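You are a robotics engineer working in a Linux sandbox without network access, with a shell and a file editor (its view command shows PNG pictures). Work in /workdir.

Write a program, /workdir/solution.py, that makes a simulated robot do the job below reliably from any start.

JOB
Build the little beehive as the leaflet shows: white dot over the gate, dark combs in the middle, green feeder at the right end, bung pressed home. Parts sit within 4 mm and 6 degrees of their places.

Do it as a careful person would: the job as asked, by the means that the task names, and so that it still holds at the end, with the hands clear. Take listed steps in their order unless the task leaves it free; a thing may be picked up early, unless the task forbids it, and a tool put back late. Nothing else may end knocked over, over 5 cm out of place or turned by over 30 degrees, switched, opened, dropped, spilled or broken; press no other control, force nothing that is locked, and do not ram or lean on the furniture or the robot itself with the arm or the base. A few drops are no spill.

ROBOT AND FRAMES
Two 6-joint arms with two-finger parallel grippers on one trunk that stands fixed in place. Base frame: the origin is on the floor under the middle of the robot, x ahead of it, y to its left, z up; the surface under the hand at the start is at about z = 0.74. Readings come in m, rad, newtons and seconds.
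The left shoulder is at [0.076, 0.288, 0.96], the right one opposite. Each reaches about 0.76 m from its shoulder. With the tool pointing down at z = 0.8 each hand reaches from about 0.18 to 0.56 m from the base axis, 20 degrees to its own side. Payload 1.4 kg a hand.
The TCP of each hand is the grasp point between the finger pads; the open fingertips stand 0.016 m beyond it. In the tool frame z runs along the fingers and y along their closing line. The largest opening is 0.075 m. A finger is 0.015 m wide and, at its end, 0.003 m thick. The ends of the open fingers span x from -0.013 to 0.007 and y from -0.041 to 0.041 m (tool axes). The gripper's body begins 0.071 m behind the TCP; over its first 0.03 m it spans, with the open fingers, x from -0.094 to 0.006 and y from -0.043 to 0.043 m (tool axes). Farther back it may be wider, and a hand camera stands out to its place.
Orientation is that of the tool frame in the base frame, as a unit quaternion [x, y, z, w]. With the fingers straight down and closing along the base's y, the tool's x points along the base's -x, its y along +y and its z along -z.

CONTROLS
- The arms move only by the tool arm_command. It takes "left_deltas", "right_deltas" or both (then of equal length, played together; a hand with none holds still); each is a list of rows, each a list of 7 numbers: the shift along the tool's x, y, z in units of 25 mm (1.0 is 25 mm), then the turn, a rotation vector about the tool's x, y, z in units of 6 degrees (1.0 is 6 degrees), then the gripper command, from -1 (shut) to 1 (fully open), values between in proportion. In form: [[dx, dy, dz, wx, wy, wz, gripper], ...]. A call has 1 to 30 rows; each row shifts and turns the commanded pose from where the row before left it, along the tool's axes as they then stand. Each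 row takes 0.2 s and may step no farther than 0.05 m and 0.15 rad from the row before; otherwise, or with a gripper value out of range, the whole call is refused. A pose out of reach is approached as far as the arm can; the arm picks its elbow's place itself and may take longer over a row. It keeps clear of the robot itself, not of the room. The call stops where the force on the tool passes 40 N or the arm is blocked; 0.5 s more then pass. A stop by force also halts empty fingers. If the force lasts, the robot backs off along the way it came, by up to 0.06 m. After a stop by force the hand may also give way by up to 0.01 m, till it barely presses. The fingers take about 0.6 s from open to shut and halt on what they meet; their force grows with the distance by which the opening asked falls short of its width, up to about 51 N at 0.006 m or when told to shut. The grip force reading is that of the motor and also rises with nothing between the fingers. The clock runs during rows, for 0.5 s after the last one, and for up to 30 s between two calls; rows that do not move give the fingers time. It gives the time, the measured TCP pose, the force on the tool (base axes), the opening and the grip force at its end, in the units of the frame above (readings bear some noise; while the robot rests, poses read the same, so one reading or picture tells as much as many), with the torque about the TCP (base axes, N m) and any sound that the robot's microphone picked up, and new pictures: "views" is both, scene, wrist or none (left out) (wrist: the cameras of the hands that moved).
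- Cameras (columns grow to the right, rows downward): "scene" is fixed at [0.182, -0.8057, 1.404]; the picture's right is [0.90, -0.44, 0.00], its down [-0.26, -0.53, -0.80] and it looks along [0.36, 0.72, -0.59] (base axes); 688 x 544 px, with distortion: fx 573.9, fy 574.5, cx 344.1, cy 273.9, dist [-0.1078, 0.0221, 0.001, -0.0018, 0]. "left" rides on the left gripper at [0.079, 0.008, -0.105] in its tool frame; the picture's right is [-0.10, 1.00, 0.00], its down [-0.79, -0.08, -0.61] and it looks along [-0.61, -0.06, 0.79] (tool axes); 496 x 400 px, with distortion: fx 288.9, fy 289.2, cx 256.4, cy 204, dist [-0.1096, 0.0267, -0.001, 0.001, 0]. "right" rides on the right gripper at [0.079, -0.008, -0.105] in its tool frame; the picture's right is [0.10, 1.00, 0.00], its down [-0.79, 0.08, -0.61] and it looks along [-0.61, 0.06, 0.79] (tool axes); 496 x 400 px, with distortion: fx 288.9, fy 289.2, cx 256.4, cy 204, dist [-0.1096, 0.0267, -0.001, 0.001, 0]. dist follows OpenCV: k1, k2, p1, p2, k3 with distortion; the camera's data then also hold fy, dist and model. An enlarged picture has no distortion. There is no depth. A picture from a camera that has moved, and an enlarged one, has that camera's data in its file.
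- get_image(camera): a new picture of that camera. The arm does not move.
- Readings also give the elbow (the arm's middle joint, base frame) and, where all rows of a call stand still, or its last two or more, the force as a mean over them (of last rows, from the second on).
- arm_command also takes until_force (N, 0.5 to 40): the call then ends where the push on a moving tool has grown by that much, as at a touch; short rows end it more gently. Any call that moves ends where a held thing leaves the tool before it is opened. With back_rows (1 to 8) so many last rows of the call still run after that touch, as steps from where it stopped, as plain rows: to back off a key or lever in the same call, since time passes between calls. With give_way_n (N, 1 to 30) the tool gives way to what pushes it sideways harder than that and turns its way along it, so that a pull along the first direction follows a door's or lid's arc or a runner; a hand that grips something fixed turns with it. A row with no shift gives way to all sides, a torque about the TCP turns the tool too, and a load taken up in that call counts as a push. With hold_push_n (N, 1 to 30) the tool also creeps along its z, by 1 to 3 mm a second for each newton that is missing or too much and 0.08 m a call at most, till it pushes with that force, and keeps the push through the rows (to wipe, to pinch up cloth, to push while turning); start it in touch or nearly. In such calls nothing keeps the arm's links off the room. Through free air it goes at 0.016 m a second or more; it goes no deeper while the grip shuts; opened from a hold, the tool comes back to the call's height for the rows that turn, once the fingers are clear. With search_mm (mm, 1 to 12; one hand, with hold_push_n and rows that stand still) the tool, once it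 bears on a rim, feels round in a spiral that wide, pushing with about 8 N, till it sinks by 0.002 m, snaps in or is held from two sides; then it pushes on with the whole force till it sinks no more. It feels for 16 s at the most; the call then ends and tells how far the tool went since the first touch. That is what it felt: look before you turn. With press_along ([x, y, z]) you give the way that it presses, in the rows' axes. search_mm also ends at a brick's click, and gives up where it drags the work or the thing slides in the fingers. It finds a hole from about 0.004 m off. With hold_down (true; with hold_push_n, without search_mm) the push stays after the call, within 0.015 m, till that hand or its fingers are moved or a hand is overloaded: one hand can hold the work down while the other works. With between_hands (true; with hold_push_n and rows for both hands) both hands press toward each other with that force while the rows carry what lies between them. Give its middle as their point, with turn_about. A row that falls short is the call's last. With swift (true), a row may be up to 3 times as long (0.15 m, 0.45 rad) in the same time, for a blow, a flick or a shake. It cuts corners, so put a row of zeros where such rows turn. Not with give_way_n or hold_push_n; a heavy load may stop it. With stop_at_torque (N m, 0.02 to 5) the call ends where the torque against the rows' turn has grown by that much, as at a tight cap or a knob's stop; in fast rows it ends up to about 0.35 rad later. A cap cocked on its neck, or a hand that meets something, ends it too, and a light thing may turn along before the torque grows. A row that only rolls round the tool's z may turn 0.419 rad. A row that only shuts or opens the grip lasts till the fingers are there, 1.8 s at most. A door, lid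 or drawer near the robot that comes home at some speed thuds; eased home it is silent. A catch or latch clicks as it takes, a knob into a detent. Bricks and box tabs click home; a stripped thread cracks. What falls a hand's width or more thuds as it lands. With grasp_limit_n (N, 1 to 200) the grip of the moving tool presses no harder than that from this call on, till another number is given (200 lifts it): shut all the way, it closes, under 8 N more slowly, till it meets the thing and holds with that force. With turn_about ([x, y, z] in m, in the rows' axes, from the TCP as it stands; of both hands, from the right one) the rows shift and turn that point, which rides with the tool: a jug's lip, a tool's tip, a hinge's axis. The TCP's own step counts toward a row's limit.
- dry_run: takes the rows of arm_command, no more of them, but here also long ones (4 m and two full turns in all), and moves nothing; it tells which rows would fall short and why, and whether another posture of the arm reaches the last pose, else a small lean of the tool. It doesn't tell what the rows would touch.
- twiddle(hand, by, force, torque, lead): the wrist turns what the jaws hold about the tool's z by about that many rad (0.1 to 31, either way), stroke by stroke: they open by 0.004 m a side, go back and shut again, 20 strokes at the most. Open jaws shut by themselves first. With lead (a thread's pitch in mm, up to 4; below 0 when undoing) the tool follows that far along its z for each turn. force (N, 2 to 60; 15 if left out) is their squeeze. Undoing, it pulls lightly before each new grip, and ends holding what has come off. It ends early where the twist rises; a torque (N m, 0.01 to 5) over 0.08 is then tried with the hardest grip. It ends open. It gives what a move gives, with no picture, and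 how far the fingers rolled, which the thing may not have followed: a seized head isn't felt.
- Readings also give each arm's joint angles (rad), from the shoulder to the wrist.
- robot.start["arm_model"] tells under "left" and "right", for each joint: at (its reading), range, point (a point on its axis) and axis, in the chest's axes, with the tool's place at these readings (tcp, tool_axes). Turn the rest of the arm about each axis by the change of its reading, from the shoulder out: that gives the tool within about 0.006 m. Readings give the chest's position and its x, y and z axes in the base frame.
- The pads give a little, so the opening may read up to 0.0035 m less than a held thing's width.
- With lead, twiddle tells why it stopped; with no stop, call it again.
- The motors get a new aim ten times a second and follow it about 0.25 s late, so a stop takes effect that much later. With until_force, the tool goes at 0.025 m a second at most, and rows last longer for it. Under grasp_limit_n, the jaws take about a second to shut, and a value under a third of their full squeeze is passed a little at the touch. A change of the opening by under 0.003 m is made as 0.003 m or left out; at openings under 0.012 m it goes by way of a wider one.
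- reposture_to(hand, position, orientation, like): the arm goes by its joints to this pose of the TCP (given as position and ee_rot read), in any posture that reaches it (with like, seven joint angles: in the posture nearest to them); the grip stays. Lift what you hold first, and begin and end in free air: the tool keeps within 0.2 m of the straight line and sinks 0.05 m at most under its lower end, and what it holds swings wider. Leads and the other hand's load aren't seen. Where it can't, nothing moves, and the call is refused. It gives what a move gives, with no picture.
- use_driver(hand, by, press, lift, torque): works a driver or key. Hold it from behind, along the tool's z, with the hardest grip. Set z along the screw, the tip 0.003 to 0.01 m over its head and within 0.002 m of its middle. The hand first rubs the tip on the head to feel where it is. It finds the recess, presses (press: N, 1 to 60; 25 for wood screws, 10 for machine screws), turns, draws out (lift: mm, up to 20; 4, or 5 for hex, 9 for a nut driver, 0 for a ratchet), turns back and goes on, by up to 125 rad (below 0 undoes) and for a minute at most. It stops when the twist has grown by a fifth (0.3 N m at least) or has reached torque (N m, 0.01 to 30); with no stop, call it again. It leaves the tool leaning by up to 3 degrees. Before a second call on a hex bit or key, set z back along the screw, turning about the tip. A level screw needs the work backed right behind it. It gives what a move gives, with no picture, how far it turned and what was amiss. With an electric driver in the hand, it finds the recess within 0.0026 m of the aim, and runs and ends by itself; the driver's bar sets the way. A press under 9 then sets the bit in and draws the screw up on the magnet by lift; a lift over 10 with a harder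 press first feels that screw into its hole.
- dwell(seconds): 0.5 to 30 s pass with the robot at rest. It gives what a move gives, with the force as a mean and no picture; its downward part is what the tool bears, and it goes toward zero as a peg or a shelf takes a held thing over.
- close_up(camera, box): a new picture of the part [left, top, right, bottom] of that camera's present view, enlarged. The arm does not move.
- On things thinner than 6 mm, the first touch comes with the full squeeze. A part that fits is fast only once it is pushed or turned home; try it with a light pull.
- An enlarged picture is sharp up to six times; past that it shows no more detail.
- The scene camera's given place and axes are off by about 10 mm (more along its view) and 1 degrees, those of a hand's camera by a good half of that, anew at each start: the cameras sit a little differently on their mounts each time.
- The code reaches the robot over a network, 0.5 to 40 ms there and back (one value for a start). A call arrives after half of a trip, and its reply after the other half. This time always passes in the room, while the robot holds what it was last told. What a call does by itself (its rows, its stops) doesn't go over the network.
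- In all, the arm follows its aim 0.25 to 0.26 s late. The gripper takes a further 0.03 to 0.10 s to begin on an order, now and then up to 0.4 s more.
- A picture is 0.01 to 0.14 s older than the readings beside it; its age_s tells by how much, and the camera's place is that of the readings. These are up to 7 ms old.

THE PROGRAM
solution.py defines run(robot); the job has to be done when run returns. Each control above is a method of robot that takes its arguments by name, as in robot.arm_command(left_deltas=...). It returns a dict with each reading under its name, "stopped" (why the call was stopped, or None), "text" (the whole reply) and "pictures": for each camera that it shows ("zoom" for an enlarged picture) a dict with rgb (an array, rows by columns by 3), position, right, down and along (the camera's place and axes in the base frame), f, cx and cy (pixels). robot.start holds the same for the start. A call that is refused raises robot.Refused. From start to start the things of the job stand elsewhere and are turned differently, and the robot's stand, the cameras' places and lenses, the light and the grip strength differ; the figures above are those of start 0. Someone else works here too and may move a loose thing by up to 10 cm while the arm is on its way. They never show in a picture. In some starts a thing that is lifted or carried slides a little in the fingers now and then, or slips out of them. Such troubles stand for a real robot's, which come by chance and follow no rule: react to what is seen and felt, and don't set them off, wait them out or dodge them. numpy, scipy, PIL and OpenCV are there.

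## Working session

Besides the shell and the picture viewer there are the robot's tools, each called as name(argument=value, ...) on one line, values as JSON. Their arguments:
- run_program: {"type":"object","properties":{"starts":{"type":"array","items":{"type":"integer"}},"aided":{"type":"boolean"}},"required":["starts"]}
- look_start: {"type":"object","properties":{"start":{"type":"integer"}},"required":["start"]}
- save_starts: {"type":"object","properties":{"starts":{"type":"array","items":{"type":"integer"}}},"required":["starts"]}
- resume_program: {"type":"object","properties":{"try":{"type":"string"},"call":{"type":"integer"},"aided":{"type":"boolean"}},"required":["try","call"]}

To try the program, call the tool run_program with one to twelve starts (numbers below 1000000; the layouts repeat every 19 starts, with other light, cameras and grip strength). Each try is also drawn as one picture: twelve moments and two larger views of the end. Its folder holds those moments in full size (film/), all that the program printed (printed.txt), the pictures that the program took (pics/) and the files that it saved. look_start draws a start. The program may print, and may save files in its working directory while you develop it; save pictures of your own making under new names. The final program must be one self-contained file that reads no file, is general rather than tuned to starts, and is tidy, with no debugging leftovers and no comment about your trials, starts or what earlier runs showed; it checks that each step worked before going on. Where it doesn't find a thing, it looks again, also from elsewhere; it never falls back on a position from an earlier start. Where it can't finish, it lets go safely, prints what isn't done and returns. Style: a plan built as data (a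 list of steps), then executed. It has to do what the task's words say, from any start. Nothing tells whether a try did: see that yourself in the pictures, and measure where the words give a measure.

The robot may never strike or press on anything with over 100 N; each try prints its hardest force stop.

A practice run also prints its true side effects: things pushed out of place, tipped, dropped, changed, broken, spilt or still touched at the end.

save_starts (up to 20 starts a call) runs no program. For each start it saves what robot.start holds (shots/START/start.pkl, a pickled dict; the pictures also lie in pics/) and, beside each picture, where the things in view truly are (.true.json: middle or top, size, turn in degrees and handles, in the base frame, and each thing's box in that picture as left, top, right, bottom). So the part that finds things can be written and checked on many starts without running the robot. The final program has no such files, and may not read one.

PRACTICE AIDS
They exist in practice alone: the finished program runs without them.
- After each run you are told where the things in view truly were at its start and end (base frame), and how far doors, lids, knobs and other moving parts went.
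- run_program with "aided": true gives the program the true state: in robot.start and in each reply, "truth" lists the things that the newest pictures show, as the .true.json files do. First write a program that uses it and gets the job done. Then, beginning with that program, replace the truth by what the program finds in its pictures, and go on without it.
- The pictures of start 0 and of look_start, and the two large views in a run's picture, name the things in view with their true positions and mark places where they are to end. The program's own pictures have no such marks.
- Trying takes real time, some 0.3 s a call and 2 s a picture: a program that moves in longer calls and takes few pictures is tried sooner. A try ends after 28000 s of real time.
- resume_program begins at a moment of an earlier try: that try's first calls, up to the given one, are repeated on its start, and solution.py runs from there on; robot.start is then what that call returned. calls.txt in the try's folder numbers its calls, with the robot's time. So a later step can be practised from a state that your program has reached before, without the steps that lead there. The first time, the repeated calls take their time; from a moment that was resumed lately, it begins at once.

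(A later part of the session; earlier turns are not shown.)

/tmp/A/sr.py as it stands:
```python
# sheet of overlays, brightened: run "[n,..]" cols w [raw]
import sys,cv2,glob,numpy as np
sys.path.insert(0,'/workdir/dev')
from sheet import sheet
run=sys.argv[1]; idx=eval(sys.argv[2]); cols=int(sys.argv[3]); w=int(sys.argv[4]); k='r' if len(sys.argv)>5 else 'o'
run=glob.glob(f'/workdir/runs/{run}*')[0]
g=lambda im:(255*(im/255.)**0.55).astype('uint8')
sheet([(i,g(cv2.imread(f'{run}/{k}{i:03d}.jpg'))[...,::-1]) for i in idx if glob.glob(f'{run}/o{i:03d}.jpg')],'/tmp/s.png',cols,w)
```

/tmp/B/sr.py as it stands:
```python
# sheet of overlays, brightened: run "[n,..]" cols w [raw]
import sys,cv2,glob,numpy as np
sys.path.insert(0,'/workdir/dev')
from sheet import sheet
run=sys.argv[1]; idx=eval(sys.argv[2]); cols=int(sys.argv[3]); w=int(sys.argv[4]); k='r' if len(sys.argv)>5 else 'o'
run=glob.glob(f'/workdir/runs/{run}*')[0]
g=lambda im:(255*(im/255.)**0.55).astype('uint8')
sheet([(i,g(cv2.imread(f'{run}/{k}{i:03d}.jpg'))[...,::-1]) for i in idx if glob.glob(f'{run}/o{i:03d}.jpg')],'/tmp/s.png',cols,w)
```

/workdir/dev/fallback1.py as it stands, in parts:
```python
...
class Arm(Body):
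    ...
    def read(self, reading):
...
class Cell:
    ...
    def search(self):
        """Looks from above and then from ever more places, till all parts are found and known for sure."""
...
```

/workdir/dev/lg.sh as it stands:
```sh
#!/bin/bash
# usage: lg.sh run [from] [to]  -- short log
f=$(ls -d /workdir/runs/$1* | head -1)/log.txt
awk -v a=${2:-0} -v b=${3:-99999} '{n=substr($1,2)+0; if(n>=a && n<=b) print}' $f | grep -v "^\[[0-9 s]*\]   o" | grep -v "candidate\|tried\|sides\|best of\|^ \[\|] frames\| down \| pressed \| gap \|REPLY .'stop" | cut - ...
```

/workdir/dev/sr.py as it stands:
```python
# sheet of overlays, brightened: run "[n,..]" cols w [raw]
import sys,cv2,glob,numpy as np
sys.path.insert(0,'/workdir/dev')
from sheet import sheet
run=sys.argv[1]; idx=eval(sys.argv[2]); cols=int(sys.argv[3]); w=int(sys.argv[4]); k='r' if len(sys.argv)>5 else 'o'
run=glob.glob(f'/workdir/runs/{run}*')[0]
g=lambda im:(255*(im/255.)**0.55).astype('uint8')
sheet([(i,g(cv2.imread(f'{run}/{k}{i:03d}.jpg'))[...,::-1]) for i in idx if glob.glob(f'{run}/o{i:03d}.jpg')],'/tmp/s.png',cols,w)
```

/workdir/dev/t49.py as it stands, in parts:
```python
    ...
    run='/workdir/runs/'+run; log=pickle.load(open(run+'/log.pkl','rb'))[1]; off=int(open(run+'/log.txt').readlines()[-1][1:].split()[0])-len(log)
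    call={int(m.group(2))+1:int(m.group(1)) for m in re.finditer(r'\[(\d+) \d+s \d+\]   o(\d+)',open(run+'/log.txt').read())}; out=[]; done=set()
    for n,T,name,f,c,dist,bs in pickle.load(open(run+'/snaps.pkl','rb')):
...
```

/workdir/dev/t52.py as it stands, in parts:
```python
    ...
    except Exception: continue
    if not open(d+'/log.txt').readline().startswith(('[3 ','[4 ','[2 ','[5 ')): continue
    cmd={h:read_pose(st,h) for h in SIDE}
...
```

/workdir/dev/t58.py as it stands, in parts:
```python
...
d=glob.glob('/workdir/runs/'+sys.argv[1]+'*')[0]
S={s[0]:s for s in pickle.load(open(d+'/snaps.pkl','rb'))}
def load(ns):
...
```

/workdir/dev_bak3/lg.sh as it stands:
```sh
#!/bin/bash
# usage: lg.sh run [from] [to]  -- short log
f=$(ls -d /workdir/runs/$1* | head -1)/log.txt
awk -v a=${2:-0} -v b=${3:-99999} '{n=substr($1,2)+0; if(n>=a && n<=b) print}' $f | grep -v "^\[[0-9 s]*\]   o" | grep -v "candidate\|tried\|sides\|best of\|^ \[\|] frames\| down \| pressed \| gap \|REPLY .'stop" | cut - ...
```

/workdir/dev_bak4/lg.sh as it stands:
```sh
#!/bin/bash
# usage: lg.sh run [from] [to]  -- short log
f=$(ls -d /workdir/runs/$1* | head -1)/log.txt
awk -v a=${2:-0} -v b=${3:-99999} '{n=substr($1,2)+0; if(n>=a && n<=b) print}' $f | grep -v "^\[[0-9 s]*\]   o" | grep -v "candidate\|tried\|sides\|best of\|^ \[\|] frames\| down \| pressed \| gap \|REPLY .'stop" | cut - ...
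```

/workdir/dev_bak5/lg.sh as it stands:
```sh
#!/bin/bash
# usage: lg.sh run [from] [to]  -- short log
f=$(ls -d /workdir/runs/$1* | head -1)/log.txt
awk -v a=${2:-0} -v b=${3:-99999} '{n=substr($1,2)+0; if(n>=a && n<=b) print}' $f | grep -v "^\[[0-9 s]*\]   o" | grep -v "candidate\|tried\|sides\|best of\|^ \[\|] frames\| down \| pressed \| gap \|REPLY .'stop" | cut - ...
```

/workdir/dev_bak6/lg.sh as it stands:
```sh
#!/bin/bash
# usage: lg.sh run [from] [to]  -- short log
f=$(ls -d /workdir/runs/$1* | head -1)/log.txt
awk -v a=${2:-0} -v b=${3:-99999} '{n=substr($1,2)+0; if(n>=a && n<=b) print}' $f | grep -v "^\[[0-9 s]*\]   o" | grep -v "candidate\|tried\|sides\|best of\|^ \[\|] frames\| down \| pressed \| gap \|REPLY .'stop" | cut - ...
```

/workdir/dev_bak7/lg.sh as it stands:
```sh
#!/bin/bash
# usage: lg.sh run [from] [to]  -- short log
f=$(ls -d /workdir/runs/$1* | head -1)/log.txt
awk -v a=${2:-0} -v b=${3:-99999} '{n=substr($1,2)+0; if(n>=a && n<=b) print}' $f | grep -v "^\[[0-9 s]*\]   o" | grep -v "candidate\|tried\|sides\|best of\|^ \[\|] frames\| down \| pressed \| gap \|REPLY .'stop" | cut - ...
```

View /workdir/runs/033_start2011/film.png

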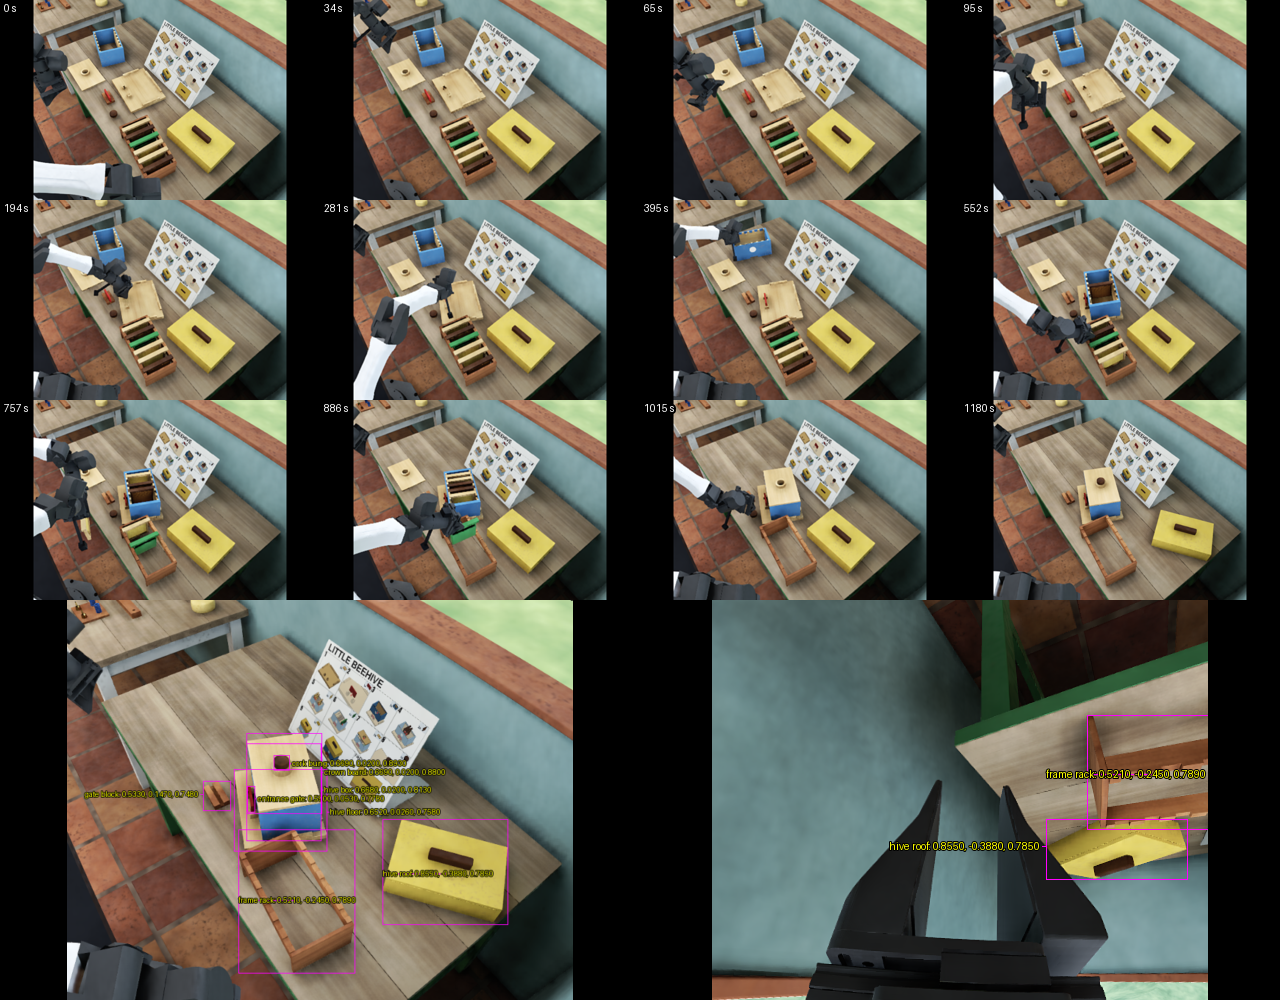

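```bash
cd /workdir/dev; cat > t62.py <<'EOF'
# in-hand place of the roof after skewed grasps
from lab import *
import glob,re,pickle
for d in sorted(glob.glob('/workdir/runs/0[23]*')):
    try: L=open(d+'/log.txt',errors='ignore').read().split('\n'); S=pickle.load(open(d+'/snaps.pkl','rb'))
    except Exception: continue
    S={s[0]:dict(s[6]) for s in S}
    for i,l in enumerate(L):
        m=re.search(r'ROUTE roof \S+ ([lr])(\d+)s?\[ *(-?\d+) +\d+\]~(-?\d+)',l)
        if not m: continue
        hand={'l':'left','r':'right'}[m[1]]; o=[]; gapv=None; seen=0
        for k in L[i+1:i+16]:
            if 'ROUTE' in k: break
            if 'MISHAP' in k: o.append(k[k.index('MISHAP'):][:70]); break
            if ' gap ' in k: gapv=float(k.split()[-1])*1e3
            n=re.search(r'\]   o(\d+)',k)
            if n and int(n[1]) in S:
                s=S[int(n[1])]; H=inv(s['roof'])@s[hand]; sg=-np.sign(H[0,2])
                if len(o)<4: o.append(f"{'g' if gapv is not None else ''}({H[0,3]*sg*1e3:.0f},{H[1,3]*1e3:.0f},{H[2,3]*1e3:.0f})")
        print(d[14:],m[1],m[2],'x',abs(int(m[3])),'skew',m[4],'gap',gapv and round(gapv),*o)
EOF
python3 t62.py
```

```text
020_start44 r 45 x 32 skew 15 gap 22 (35,-5,126) g(33,-0,86) g(32,0,86) g(32,0,86)
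020_start55 r 70 x 32 skew -28 gap None (31,2,120) MISHAP the fingers did not get to the roof
020_start55 r 54 x 16 skew -40 gap 22 (14,-2,124) g(23,0,86) g(24,0,86) g(24,-0,86)
021_start57 r 70 x 32 skew 15 gap 22 (31,-0,126) g(37,-2,84) g(37,-1,83) g(37,-1,83)
021_start59 r 54 x 32 skew -40 gap 22 (33,2,118) g(36,-0,83) g(38,0,83) g(38,0,83)
023_start64 l 70 x 32 skew 15 gap 22 (31,2,116) g(37,-0,84) MISHAP stopped in row 8 (left hand): the held thing left the tool; the
023_start67 l 70 x 32 skew 28 gap 22 (32,3,119) g(41,-0,86) g(43,1,85) g(43,1,83)
023_start92 r 70 x 32 skew 50 gap 22 (38,-6,108) g(50,-1,84) g(52,-0,82) g(52,-1,82)
029_start68 r 62 x 16 skew 15 gap 22 (16,1,122) g(18,-0,87) g(19,0,86) g(19,0,86)
029_start70 r 70 x 32 skew -15 gap 22 (35,-0,123) g(35,-2,86) g(36,-2,85) g(37,-2,84)
029_start72 r 70 x 32 skew -28 gap 22 (33,0,122) (34,0,122) g(40,-2,86) g(41,-2,86)
030_start145 r 70 x 32 skew 15 gap 22 (30,0,124) g(35,-0,84) g(36,2,82) g(35,1,82)
030_start71 r 62 x 16 skew 15 gap 22 (18,-1,129) g(18,-0,85) g(19,0,84) g(20,1,85)
030_start75 r 70 x 32 skew 15 gap 22 (34,2,121) g(34,-0,82) g(37,1,79) g(38,1,80)
032_start1005 r 54 x 16 skew -50 gap 22 (16,4,111) g(40,-0,83) g(37,0,83) g(37,1,83)
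032_start1011 r 62 x 32 skew 40 gap 22 (30,1,118) g(44,-0,86) g(45,-0,85) g(45,-0,86)
032_start1013 r 54 x 32 skew 15 gap 22 (34,-3,128) g(33,-0,84) g(33,0,84) g(33,0,84)
033_start2001 r 45 x 32 skew -40 gap 25 (32,-0,122) (32,0,121) (25,-9,121) MISHAP stopped in row 3 (right hand): the held thing left the tool; th
033_start2001 r 62 x 32 skew 15 gap 22 (32,0,122) g(35,-0,84) g(37,0,83) g(36,0,83)
033_start2002 l 70 x 32 skew 15 gap 22 (34,2,118) g(34,-1,84) g(36,-1,82) g(37,0,82)
033_start2011 r 70 x 32 skew 50 gap 0.0 (32,2,118) MISHAP the fingers missed the roof
033_start2011 r 70 x 32 skew 50 gap 0.0 (31,8,123) (34,1,122) (64,17,122) MISHAP the fingers missed the roof
033_start2011 r 70 x 32 skew 50 gap 0.0 (31,8,126) (32,-1,124) (61,15,125) MISHAP the fingers missed the roof
```

```bash
cd /workdir/dev; awk '{k=substr($1,2)+0; if(k>=33 && k<=72) print}' ../runs/033_start2011/log.txt | cut -c1-190; echo; ./lg.sh 033_start2002 109 372 | cut -c1-125
```

```text
[34 95s 118]   o17 cro:0.4/41/0.4 BAD leaflet
[34 95s 119]   o18 cro:0.4/41/0.4 
[34 95s 119] frames com[52.  0.  3.] fou[ 0.  1. 50.] fou[ 0.  1. 50.] fee[ 0. 63.  0.] com[54.  0.  3.] fou[ 0.  1. 41.]
[34 95s 119] FOUND  box 1,-0[12] roo 1,1 rac 1,0 com 1,0 fou 1,0 fou 1,0 fee 2,0 com 1,0 fou 1,0 flo 2,-0[21] cro 1,-0 gat 1,-0 gat 2,0 bun 1,-9 scene [ 2.  -2.5 -4.2 -0.7  1.   0.1]
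[34 95s 171] site [643.7  25.2] -112.06927374692428 [ 2.1 11.3 20.1 10.1  4.1 10.  10.   2.2  2.2  1.3  1.9 13.8]
[34 95s 171] ROUTE floor (698,107,740,-96) l35s[-34 -68]>(644,25,740,-112) 0.6
[40 142s 198]   o19  left[ 2.4  0.2  1.6 -0.   0.6 -0. ] 
[41 145s 200] at grasp [-1.6 -0.1 -0.1  0.1  0.3  0.2]
[42 146s 201] gap 0.0198
[45 150s 207]   o21 flo:1.0/224/0.9 left[-0.1  2.2  1.6 -0.2  0.1 -0.5] 
[53 160s 218]   o23  floo[-2.   1.   0.1 -0.1 -0.3  1.4] 
[53 160s 240] site [651.7  20.8] -114.80774602425012 [ 1.4 11.1 20.9 10.2  4.1 10.1 10.1  2.3  2.6  1.7  1.7 13.6]
[53 160s 240] ROUTE floor (649,30,740,-110) l35s[-34 -68]>(652,21,740,-115) 0.5
[56 184s 252]   o25  
[59 190s 255] at grasp [ 0.4  0.6 -1.5 -0.5  0.6  0.1]
[60 191s 256] gap 0.02
[63 194s 261]   o27 flo:1.0/292/0.9 
[71 204s 270]   o29  
[71 204s 270] ROUTE gate (533,147,745,85) l12[0 0]>(475,158,740,-108)r54[0 0]>(591,52,759,-114) 10.9

[109 265s 288] left [-0.8 -0.   0.1  0.1  0.1  0.1] | err [-0.8 -0.1 -0.2] t0
[109 265s 288] ROUTE comb (444,-222,749,93) r70[ 0 28]>(546,192,770,100) 6.7
[118 296s 305] at grasp [ 0.5  0.7  0.7 -0.2  0.   0. ]
[131 322s 331] aimed [0.8] [ 2.4  0.2  6.2  0.3 -0.1 -0.2] | err [-0.8  1.1  6. ] t5
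[132 323s 332] dipped [ 3.  -0.1 -0.3  0.5  0.2 -0.2] | err [-1.7  1.5  5.5] t5
[133 324s 333] dipped [  1.6  -1.1 -15.2   1.    0.8  -0.4] | err [-1.   1.9  5.6] t5
[144 342s 351] aimed [1.2] [ 2.6 -1.3  9.2 -1.2 -0.3 -0.4] | err [-1.1 -1.1  5.5] t3
[148 346s 356] aimed [0.9] [ 0.9 -0.9  8.7 -0.5  0.4 -0.6] | err [ 0.1 -1.8  5. ] t3
[149 347s 358] dipped [ 0.5 -1.6  5.7 -0.7  0.6 -1.1] | err [ 1.6 -1.2  3.1] t2
[150 348s 359] dipped [ 0.4 -1.3  2.9 -0.5  0.7 -1. ] | err [ 1.6 -2.5  2.2] t1
[158 359s 371] aimed [0.8] [ 0.2 -0.3  7.6  0.4 -0.1 -0.2] | err [ 0.7 -1.9  5.9] t1
[160 359s 373] aimed [0.8] [ 1.  -0.2  5.8  0.5  0.2  0.1] | err [ 0.  -2.1  4.2] t1
[161 362s 375] dipped [ 1.2 -0.2  4.   0.4  0.1  0.1] | err [-0.2 -2.1  3.3] t1
[162 363s 376] dipped [ 1.3 -0.5  2.2  0.4  0.1  0.1] | err [ 0.5 -3.   2.5] t0
[172 377s 391] aimed [1.3] [ 0.3  0.1  5.9 -0.7  0.  -0.3] | err [ 0.3 -2.1  6.2] t1
[182 391s 407] aimed [1.] [ 0.7 -0.   5.1 -1.5  0.1  0. ] | err [ 0.1 -0.6  5.5] t1
[191 404s 423] aimed [0.9] [ 0.6 -0.1  5.9 -1.4 -0.2 -0.1] | err [ 0.1 -0.5  5.2] t1
[192 405s 425] dipped [ 0.9  0.3  4.6 -1.3 -0.1 -0.1] | err [-0.1 -1.   4. ] t1
[193 406s 426] dipped [ 1.4  0.6  2.4 -1.7 -0.1 -0.4] | err [ 0.3 -1.2  2.7] t1
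[199 414s 434] aimed [0.7] [ 1.1 -1.1  7.6 -0.9  0.1 -0.3] | err [ 0.  -0.9  6. ] t0
[201 414s 436] aimed [0.6] [ 0.9 -0.8  6.5 -0.7  0.3 -0.3] | err [ 0.3 -1.3  4.9] t0
[202 416s 438] dipped [ 0.9 -0.8  4.1 -0.7  0.3 -0.4] | err [ 0.2 -2.2  4.4] t0
[203 417s 439] dipped [ 1.4 -2.   3.  -1.1 -0.  -0.6] | err [ 0.3 -2.   3.3] t1
[213 432s 454] aimed [1.1] [ 1.  -1.3  7.3 -0.2 -0.5 -0.1] | err [-0.  -1.4  6.6] t1
[219 439s 462] aimed [1.] [ 0.3 -0.3  6.9  0.6 -0.6 -0.1] | err [ 1.  -0.9  5.3] t2
[220 441s 464] dipped [ 0.7 -0.7  5.   0.6 -0.7 -0.1] | err [ 0.3 -1.6  3.3] t2
[221 442s 465] dipped [ 1.5 -1.9  3.8  0.1 -1.1 -0.3] | err [ 1.1 -1.4  3.2] t2
[224 444s 469] aimed [0.8] [-0.2 -1.1  7.4 -0.  -0.5  0.1] | err [-2.  -2.7  5.7] t1
[225 446s 471] dipped [-0.  -1.   5.3 -0.2 -0.4 -0.1] | err [-1.2 -2.8  4.6] t1
[226 447s 472] dipped [-0.9 -1.7  4.4 -0.5 -0.5 -0.6] | err [-0.3 -1.9  3.7] t1
[226 447s 472] MISHAP the comb does not go in
[229 454s 478] ROUTE comb (549,191,912,99) >(547,192,770,100) 4.0
[239 467s 495] aimed [0.8] [ 0.9 -1.8  5.7  0.  -0.7 -0.1] | err [ 0.5 -1.1  4.5] t1
[241 467s 496] aimed [0.8] [ 1.  -1.   5.3  0.6 -0.6 -0. ] | err [ 0.3 -1.4  4.1] t1
[242 469s 498] dipped [ 0.   0.9 -7.2  1.3  0.1  0.1] | err [-1.1 -1.4  2.6] t1
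[247 476s 505] aimed [0.8] [ 0.3 -0.6  4.5 -0.5 -0.  -0.4] | err [-0.7 -2.9  3.8] t0
[248 478s 506] dipped [ 0.5 -0.5  2.3 -0.6  0.  -0.5] | err [-0.9 -2.9  2.6] t1
[249 479s 508] dipped [-0.4 -1.1  1.2 -1.  -0.  -1. ] | err [ 1.1 -1.3  2.6] t1
[254 485s 514] aimed [0.6] [ 0.1 -0.5  5.8  0.4  0.1 -0.2] | err [-0.2 -1.6  4.1] t0
[255 487s 516] dipped [ 1.3 -0.9  2.7 -0.1 -0.2 -0.3] | err [-0.9 -3.1  3. ] t1
[256 488s 517] dipped [ 0.6 -1.6  2.1 -0.2 -0.3 -0.5] | err [-0.2 -2.3  2.4] t1
[260 492s 523] aimed [0.8] [ 1.6 -0.3  5.9 -0.6 -0.4 -0.6] | err [-0.2 -1.   6.2] t1
[261 494s 525] dipped [ 1.5 -0.1  3.9 -0.6 -0.2 -0.6] | err [ 1.1 -1.3  4.2] t1
[262 495s 526] dipped [ 1.7 -0.   3.5 -0.6 -0.2 -0.6] | err [ 0.9 -1.4  3.9] t1
[266 499s 532] aimed [0.9] [ 2.3 -0.4  9.2 -0.5 -0.2  0.2] | err [-0.4 -2.   6.5] t0
[267 500s 533] dipped [-0.1  0.7 -4.5  0.3  0.7 -0. ] | err [-0.1 -2.   4.8] t1
[268 502s 535] dipped [-0.4  1.  -8.2  0.4  0.9 -0. ] | err [ 0.3 -2.5  5.2] t1
[275 511s 545] left [ 0.2  0.1  4.6 -0.3  0.1 -0. ] | err [-0.2 -1.2  5.4] t0
[275 511s 545] ROUTE comb (547,194,774,100) l25[ 0 14]>(547,193,770,100) 0.4
[283 546s 565] at grasp [-0.2 -0.3  0.4 -0.1  0.1 -0.1]
[293 556s 577] aimed [0.6] [-0.  -0.1  5.2  0.1 -0.2  0.2] | err [-0.5  0.6 -0. ] t0
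[294 558s 579] dipped [  1.6   3.  -11.2   1.8  -1.1   0.2] | err [ 0.   0.8 -0.4] t2
[302 570s 590] aimed [0.7] [-0.  -0.8  6.3  0.1  0.3  0.1] | err [-0.5  1.1 -0.4] t0
[303 572s 591] dipped [ 0.7  0.  -9.8  1.4 -0.3  0.1] | err [-0.3  1.2 -1.5] t2
[310 580s 600] left [-0.2 -0.3  1.8  0.5 -0.1 -0.1] | err [ 0.3 -0.1  2.6] t0
[310 580s 600] ROUTE comb (435,-59,749,93) l35[0 0]>(553,160,769,100) 0.5
[315 591s 608] at grasp [ 1.1  0.1 -0.4 -0.1  0.1 -0.1]
[327 611s 628] aimed [1.] [-2.8 -1.7  9.  -0.7  0.2 -0.1] | err [-0.8  1.  -0.2] t1
[328 613s 630] dipped [ -0.6   2.6 -12.7   1.5  -1.1  -0.2] | err [-0.6  0.3 -0.9] t2
[332 618s 635] aimed [1.] [ 1.  -1.   5.4 -0.1  0.1  0.3] | err [ 0.8  0.9 -0.3] t0
[333 620s 637] dipped [ 1.9 -0.4 -2.2  0.6 -0.2  0.3] | err [-0.1  0.9 -1.9] t1
[334 621s 638] dipped [ 1.  -1.4 -4.3  0.5 -0.1  0.3] | err [-0.6  0.1 -2. ] t1
[339 627s 644] aimed [0.8] [ 0.5 -0.5  5.   0.4  0.6  0.3] | err [-1.2  1.6 -0.7] t1
[340 629s 646] dipped [ 1.5  0.8 -3.6  1.3  0.1  0.3] | err [-2.4  0.8 -2.3] t2
[341 630s 647] dipped [ 1.3  0.7 -4.5  1.3  0.1  0.3] | err [-2.1  0.8 -2.2] t2
[347 638s 654] aimed [0.8] [-0.7 -1.   5.9  0.2  0.5 -0.1] | err [-0.6  0.7  0.2] t1
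[348 640s 656] dipped [ 0.8 -0.7 -0.9  0.8  0.1 -0. ] | err [-1.1  0.9 -1.6] t1
[349 641s 657] dipped [-0.7 -2.9 -2.3  0.3  0.2  0.1] | err [-0.2  0.5 -3. ] t0
[353 645s 662] aimed [0.6] [-1.  -1.5  7.6 -0.3  0.6 -0.1] | err [-0.9  0.7 -0.1] t1
[354 647s 664] dipped [ 0.7 -0.1 -3.1  0.8  0.1 -0.1] | err [-1.4  1.4 -1.8] t1
[355 648s 665] dipped [ 0.5  0.  -3.8  0.8  0.  -0.1] | err [-1.4  0.4 -2.5] t1
[362 658s 673] aimed [0.8] [-1.  -1.5  7.1  0.2  0.1 -0.2] | err [ 0.2  1.  -0.6] t1
[363 659s 675] dipped [  0.9   0.9 -10.2   1.8  -1.   -0.1] | err [ 0.   0.2 -1.8] t2
[370 668s 682] left [-0.1 -0.  -0.1  0.  -0.1 -0.2] | err [-0.1  0.3  0.7] t0
[370 668s 682] ROUTE foundation (443,-182,748,93) l62[ 0 28]>(535,260,769,100) 4.3
```

```bash
cd /workdir/dev; awk '{k=substr($1,2)+0; if(k>=109 && k<=165) print}' ../runs/033_start2002/log.txt | cut -c1-170; cat t40.py | head -20
```

```text
[109 265s 288]   o41  left[2.  0.7 1.2 0.  0.4 0.1] 
[109 265s 288] left [-0.8 -0.   0.1  0.1  0.1  0.1] | err [-0.8 -0.1 -0.2] t0
[109 265s 288] ROUTE comb (444,-222,749,93) r70[ 0 28]>(546,192,770,100) 6.7
[116 291s 302]   o43  righ[-0.1  0.5 -2.  -0.2 -0.  -0.1] 
[118 296s 305] at grasp [ 0.5  0.7  0.7 -0.2  0.   0. ]
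[119 297s 306] gap 0.017
[122 301s 311]   o45 com:0.8/189/0.6 comb[ 2.1  0.2  0.4  0.4 -1.4 -0.2] 
[126 315s 324]   o47 com:0.5/131/0.3 righ[ 3.   1.3  0.8 -0.   0.1 -0.4] 
[126 315s 324] best of comb [5.2] 87 [ 0.   0.1 -0.   0.  -0.   0. ]
[126 315s 324] best of comb [6.1] 89 [ -1.    3.4 -10.    1.8   1.    0.5]
[130 319s 329]   o49 com:0.6/129/0.3 
[130 319s 329] best of comb [6.2] 109 [-0.   0.1  0.   0.   0.  -0. ]
[130 319s 330] best of comb [7.1] 110 [ -1.3   4.2 -11.9   4.7   1.6   0.3]
[131 322s 331] aimed [0.8] [ 2.4  0.2  6.2  0.3 -0.1 -0.2] | err [-0.8  1.1  6. ] t5
[132 323s 332] dipped [ 3.  -0.1 -0.3  0.5  0.2 -0.2] | err [-1.7  1.5  5.5] t5
[133 324s 333] dipped [  1.6  -1.1 -15.2   1.    0.8  -0.4] | err [-1.   1.9  5.6] t5
[136 327s 338]   o51 com:0.6/86/0.4 
[136 327s 338] best of comb [6.] 71 [-0.  0. -0.  0.  0.  0.]
[136 327s 338] best of comb [7.2] 82 [-1.5  5.3 -6.9  4.6  1.3  0.4]
[144 342s 351] aimed [1.2] [ 2.6 -1.3  9.2 -1.2 -0.3 -0.4] | err [-1.1 -1.1  5.5] t3
[146 342s 352]   o53 com:0.6/85/0.3 comb[-1.4  1.4 -0.8  0.6  0.5 -0.4] 
[146 342s 352] best of comb [6.2] 74 [-0.   0.  -0.1  0.   0.   0. ]
[146 342s 352] best of comb [6.7] 78 [-0.5  0.9 -4.4  2.5  0.6  0.3]
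[148 346s 356] aimed [0.9] [ 0.9 -0.9  8.7 -0.5  0.4 -0.6] | err [ 0.1 -1.8  5. ] t3
[149 347s 358] dipped [ 0.5 -1.6  5.7 -0.7  0.6 -1.1] | err [ 1.6 -1.2  3.1] t2
[150 348s 359] dipped [ 0.4 -1.3  2.9 -0.5  0.7 -1. ] | err [ 1.6 -2.5  2.2] t1
[152 348s 360]   o55 com:0.7/85/0.3 
[152 348s 360] best of comb [6.3] 76 [ 0.  -0.   0.1 -0.   0.   0. ]
[152 348s 360] best of comb [7.3] 75 [ 0.5 -2.  -7.8  1.7  0.3  0.1]
[158 359s 371] aimed [0.8] [ 0.2 -0.3  7.6  0.4 -0.1 -0.2] | err [ 0.7 -1.9  5.9] t1
[160 359s 373]   o57 com:0.6/84/0.3 
[160 359s 373] best of comb [6.3] 72 [-0.  0. -0. -0.  0.  0.]
[160 359s 373] best of comb [7.2] 77 [-1.8 -4.3 -5.  -1.7  1.4 -0. ]
[160 359s 373] aimed [0.8] [ 1.  -0.2  5.8  0.5  0.2  0.1] | err [ 0.  -2.1  4.2] t1
[161 362s 375] dipped [ 1.2 -0.2  4.   0.4  0.1  0.1] | err [-0.2 -2.1  3.3] t1
[162 363s 376] dipped [ 1.3 -0.5  2.2  0.4  0.1  0.1] | err [ 0.5 -3.   2.5] t0
[164 363s 378]   o59 com:0.7/83/0.3 
[164 363s 378] best of comb [6.2] 72 [-0.  -0.1  0.1 -0.   0.  -0. ]
[164 363s 378] best of comb [7.3] 78 [-1.7 -6.1 -4.1 -3.2  1.3 -0.2]
from lab import *
import glob
run=glob.glob(f'/workdir/runs/{sys.argv[1]}*')[0] if (sys:=__import__('sys')) else 0
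a,b=int(sys.argv[2]),int(sys.argv[3]); names=sys.argv[4].split(',')
st,log=pickle.load(open(run+'/log.pkl','rb'))
off=int(sys.argv[5]) if len(sys.argv)>5 else 0
for i,(n,k,r) in enumerate(log,1+off):
    if a<=i<=b:
        h='left' if 'left_deltas' in k else 'right'
        s=f"{i} {n[:7]} {len(k.get(h+'_deltas',[]))}"
        if n=='arm_command': s+=f" {h[0]} {np.array(r[h+'_position'])*1e3} F{np.array(r[h+'_wrist_force'])} gap {r[h+'_finger_gap']*1e3:.1f} {r['stopped'] or ''}"
        for t in r.get('truth') or []:
            if NM.get(t['name']) in names and (t['name'] not in('comb frame','foundation frame') or t['centre'][2]>.8 or len(sys.argv)>6): s+=f" | {NM[t['name']]} {np.array(t['centre'])*1e3} y{t['yaw']} t{t['tilt']}"
        print(s)
```

```bash
cd /workdir/dev; python3 sr.py 033_start2002 "[45,46,47,48,49,50]" 3 500; python3 t40.py 033_start2002 119 131 comb | cut -c1-200
```

```text
119 arm_com 3 r [ 417.4 -222.9  843.4] F[ 0.3 -1.   1.8] gap 17.0 
120 arm_com 15 r [ 418.6 -223.   954.6] F[ 1.6 -0.1 -1.4] gap 17.0  | comb [ 445. -221.  908.] y-87.0 t2
121 get_ima 0 | comb [ 445. -221.  908.] y-87.0 t2
122 close_u 0 | comb [ 445. -221.  908.] y-87.0 t2
123 arm_com 30 r [ 550.7    0.3 1006. ] F[-4.9 -4.2 -0.9] gap 17.0  | comb [575.   3. 954.] y-83.0 t4
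124 arm_com 27 r [518.4 189.4 983.4] F[1.4 4.1 0.6] gap 17.0  | comb [540. 194. 924.] y-80.0 t6
125 get_ima 0 | comb [540. 194. 924.] y-80.0 t6
126 close_u 0 | comb [540. 194. 924.] y-80.0 t6
127 arm_com 6 r [521.  190.1 988.1] F[-0.3 -0.2 -0.6] gap 17.0  | comb [544. 195. 929.] y-80.0 t5
128 arm_com 9 r [520.4 188.7 958.4] F[ 0.8  0.2 -0.8] gap 17.0  | comb [542. 194. 899.] y-79.0 t5
129 get_ima 0 | comb [542. 194. 899.] y-79.0 t5
130 close_u 0 | comb [542. 194. 899.] y-79.0 t5
131 arm_com 6 r [521.4 189.6 962.2] F[-4.7 -7.  -2.8] gap 17.0  | comb [545. 194. 904.] y-80.0 t5
```

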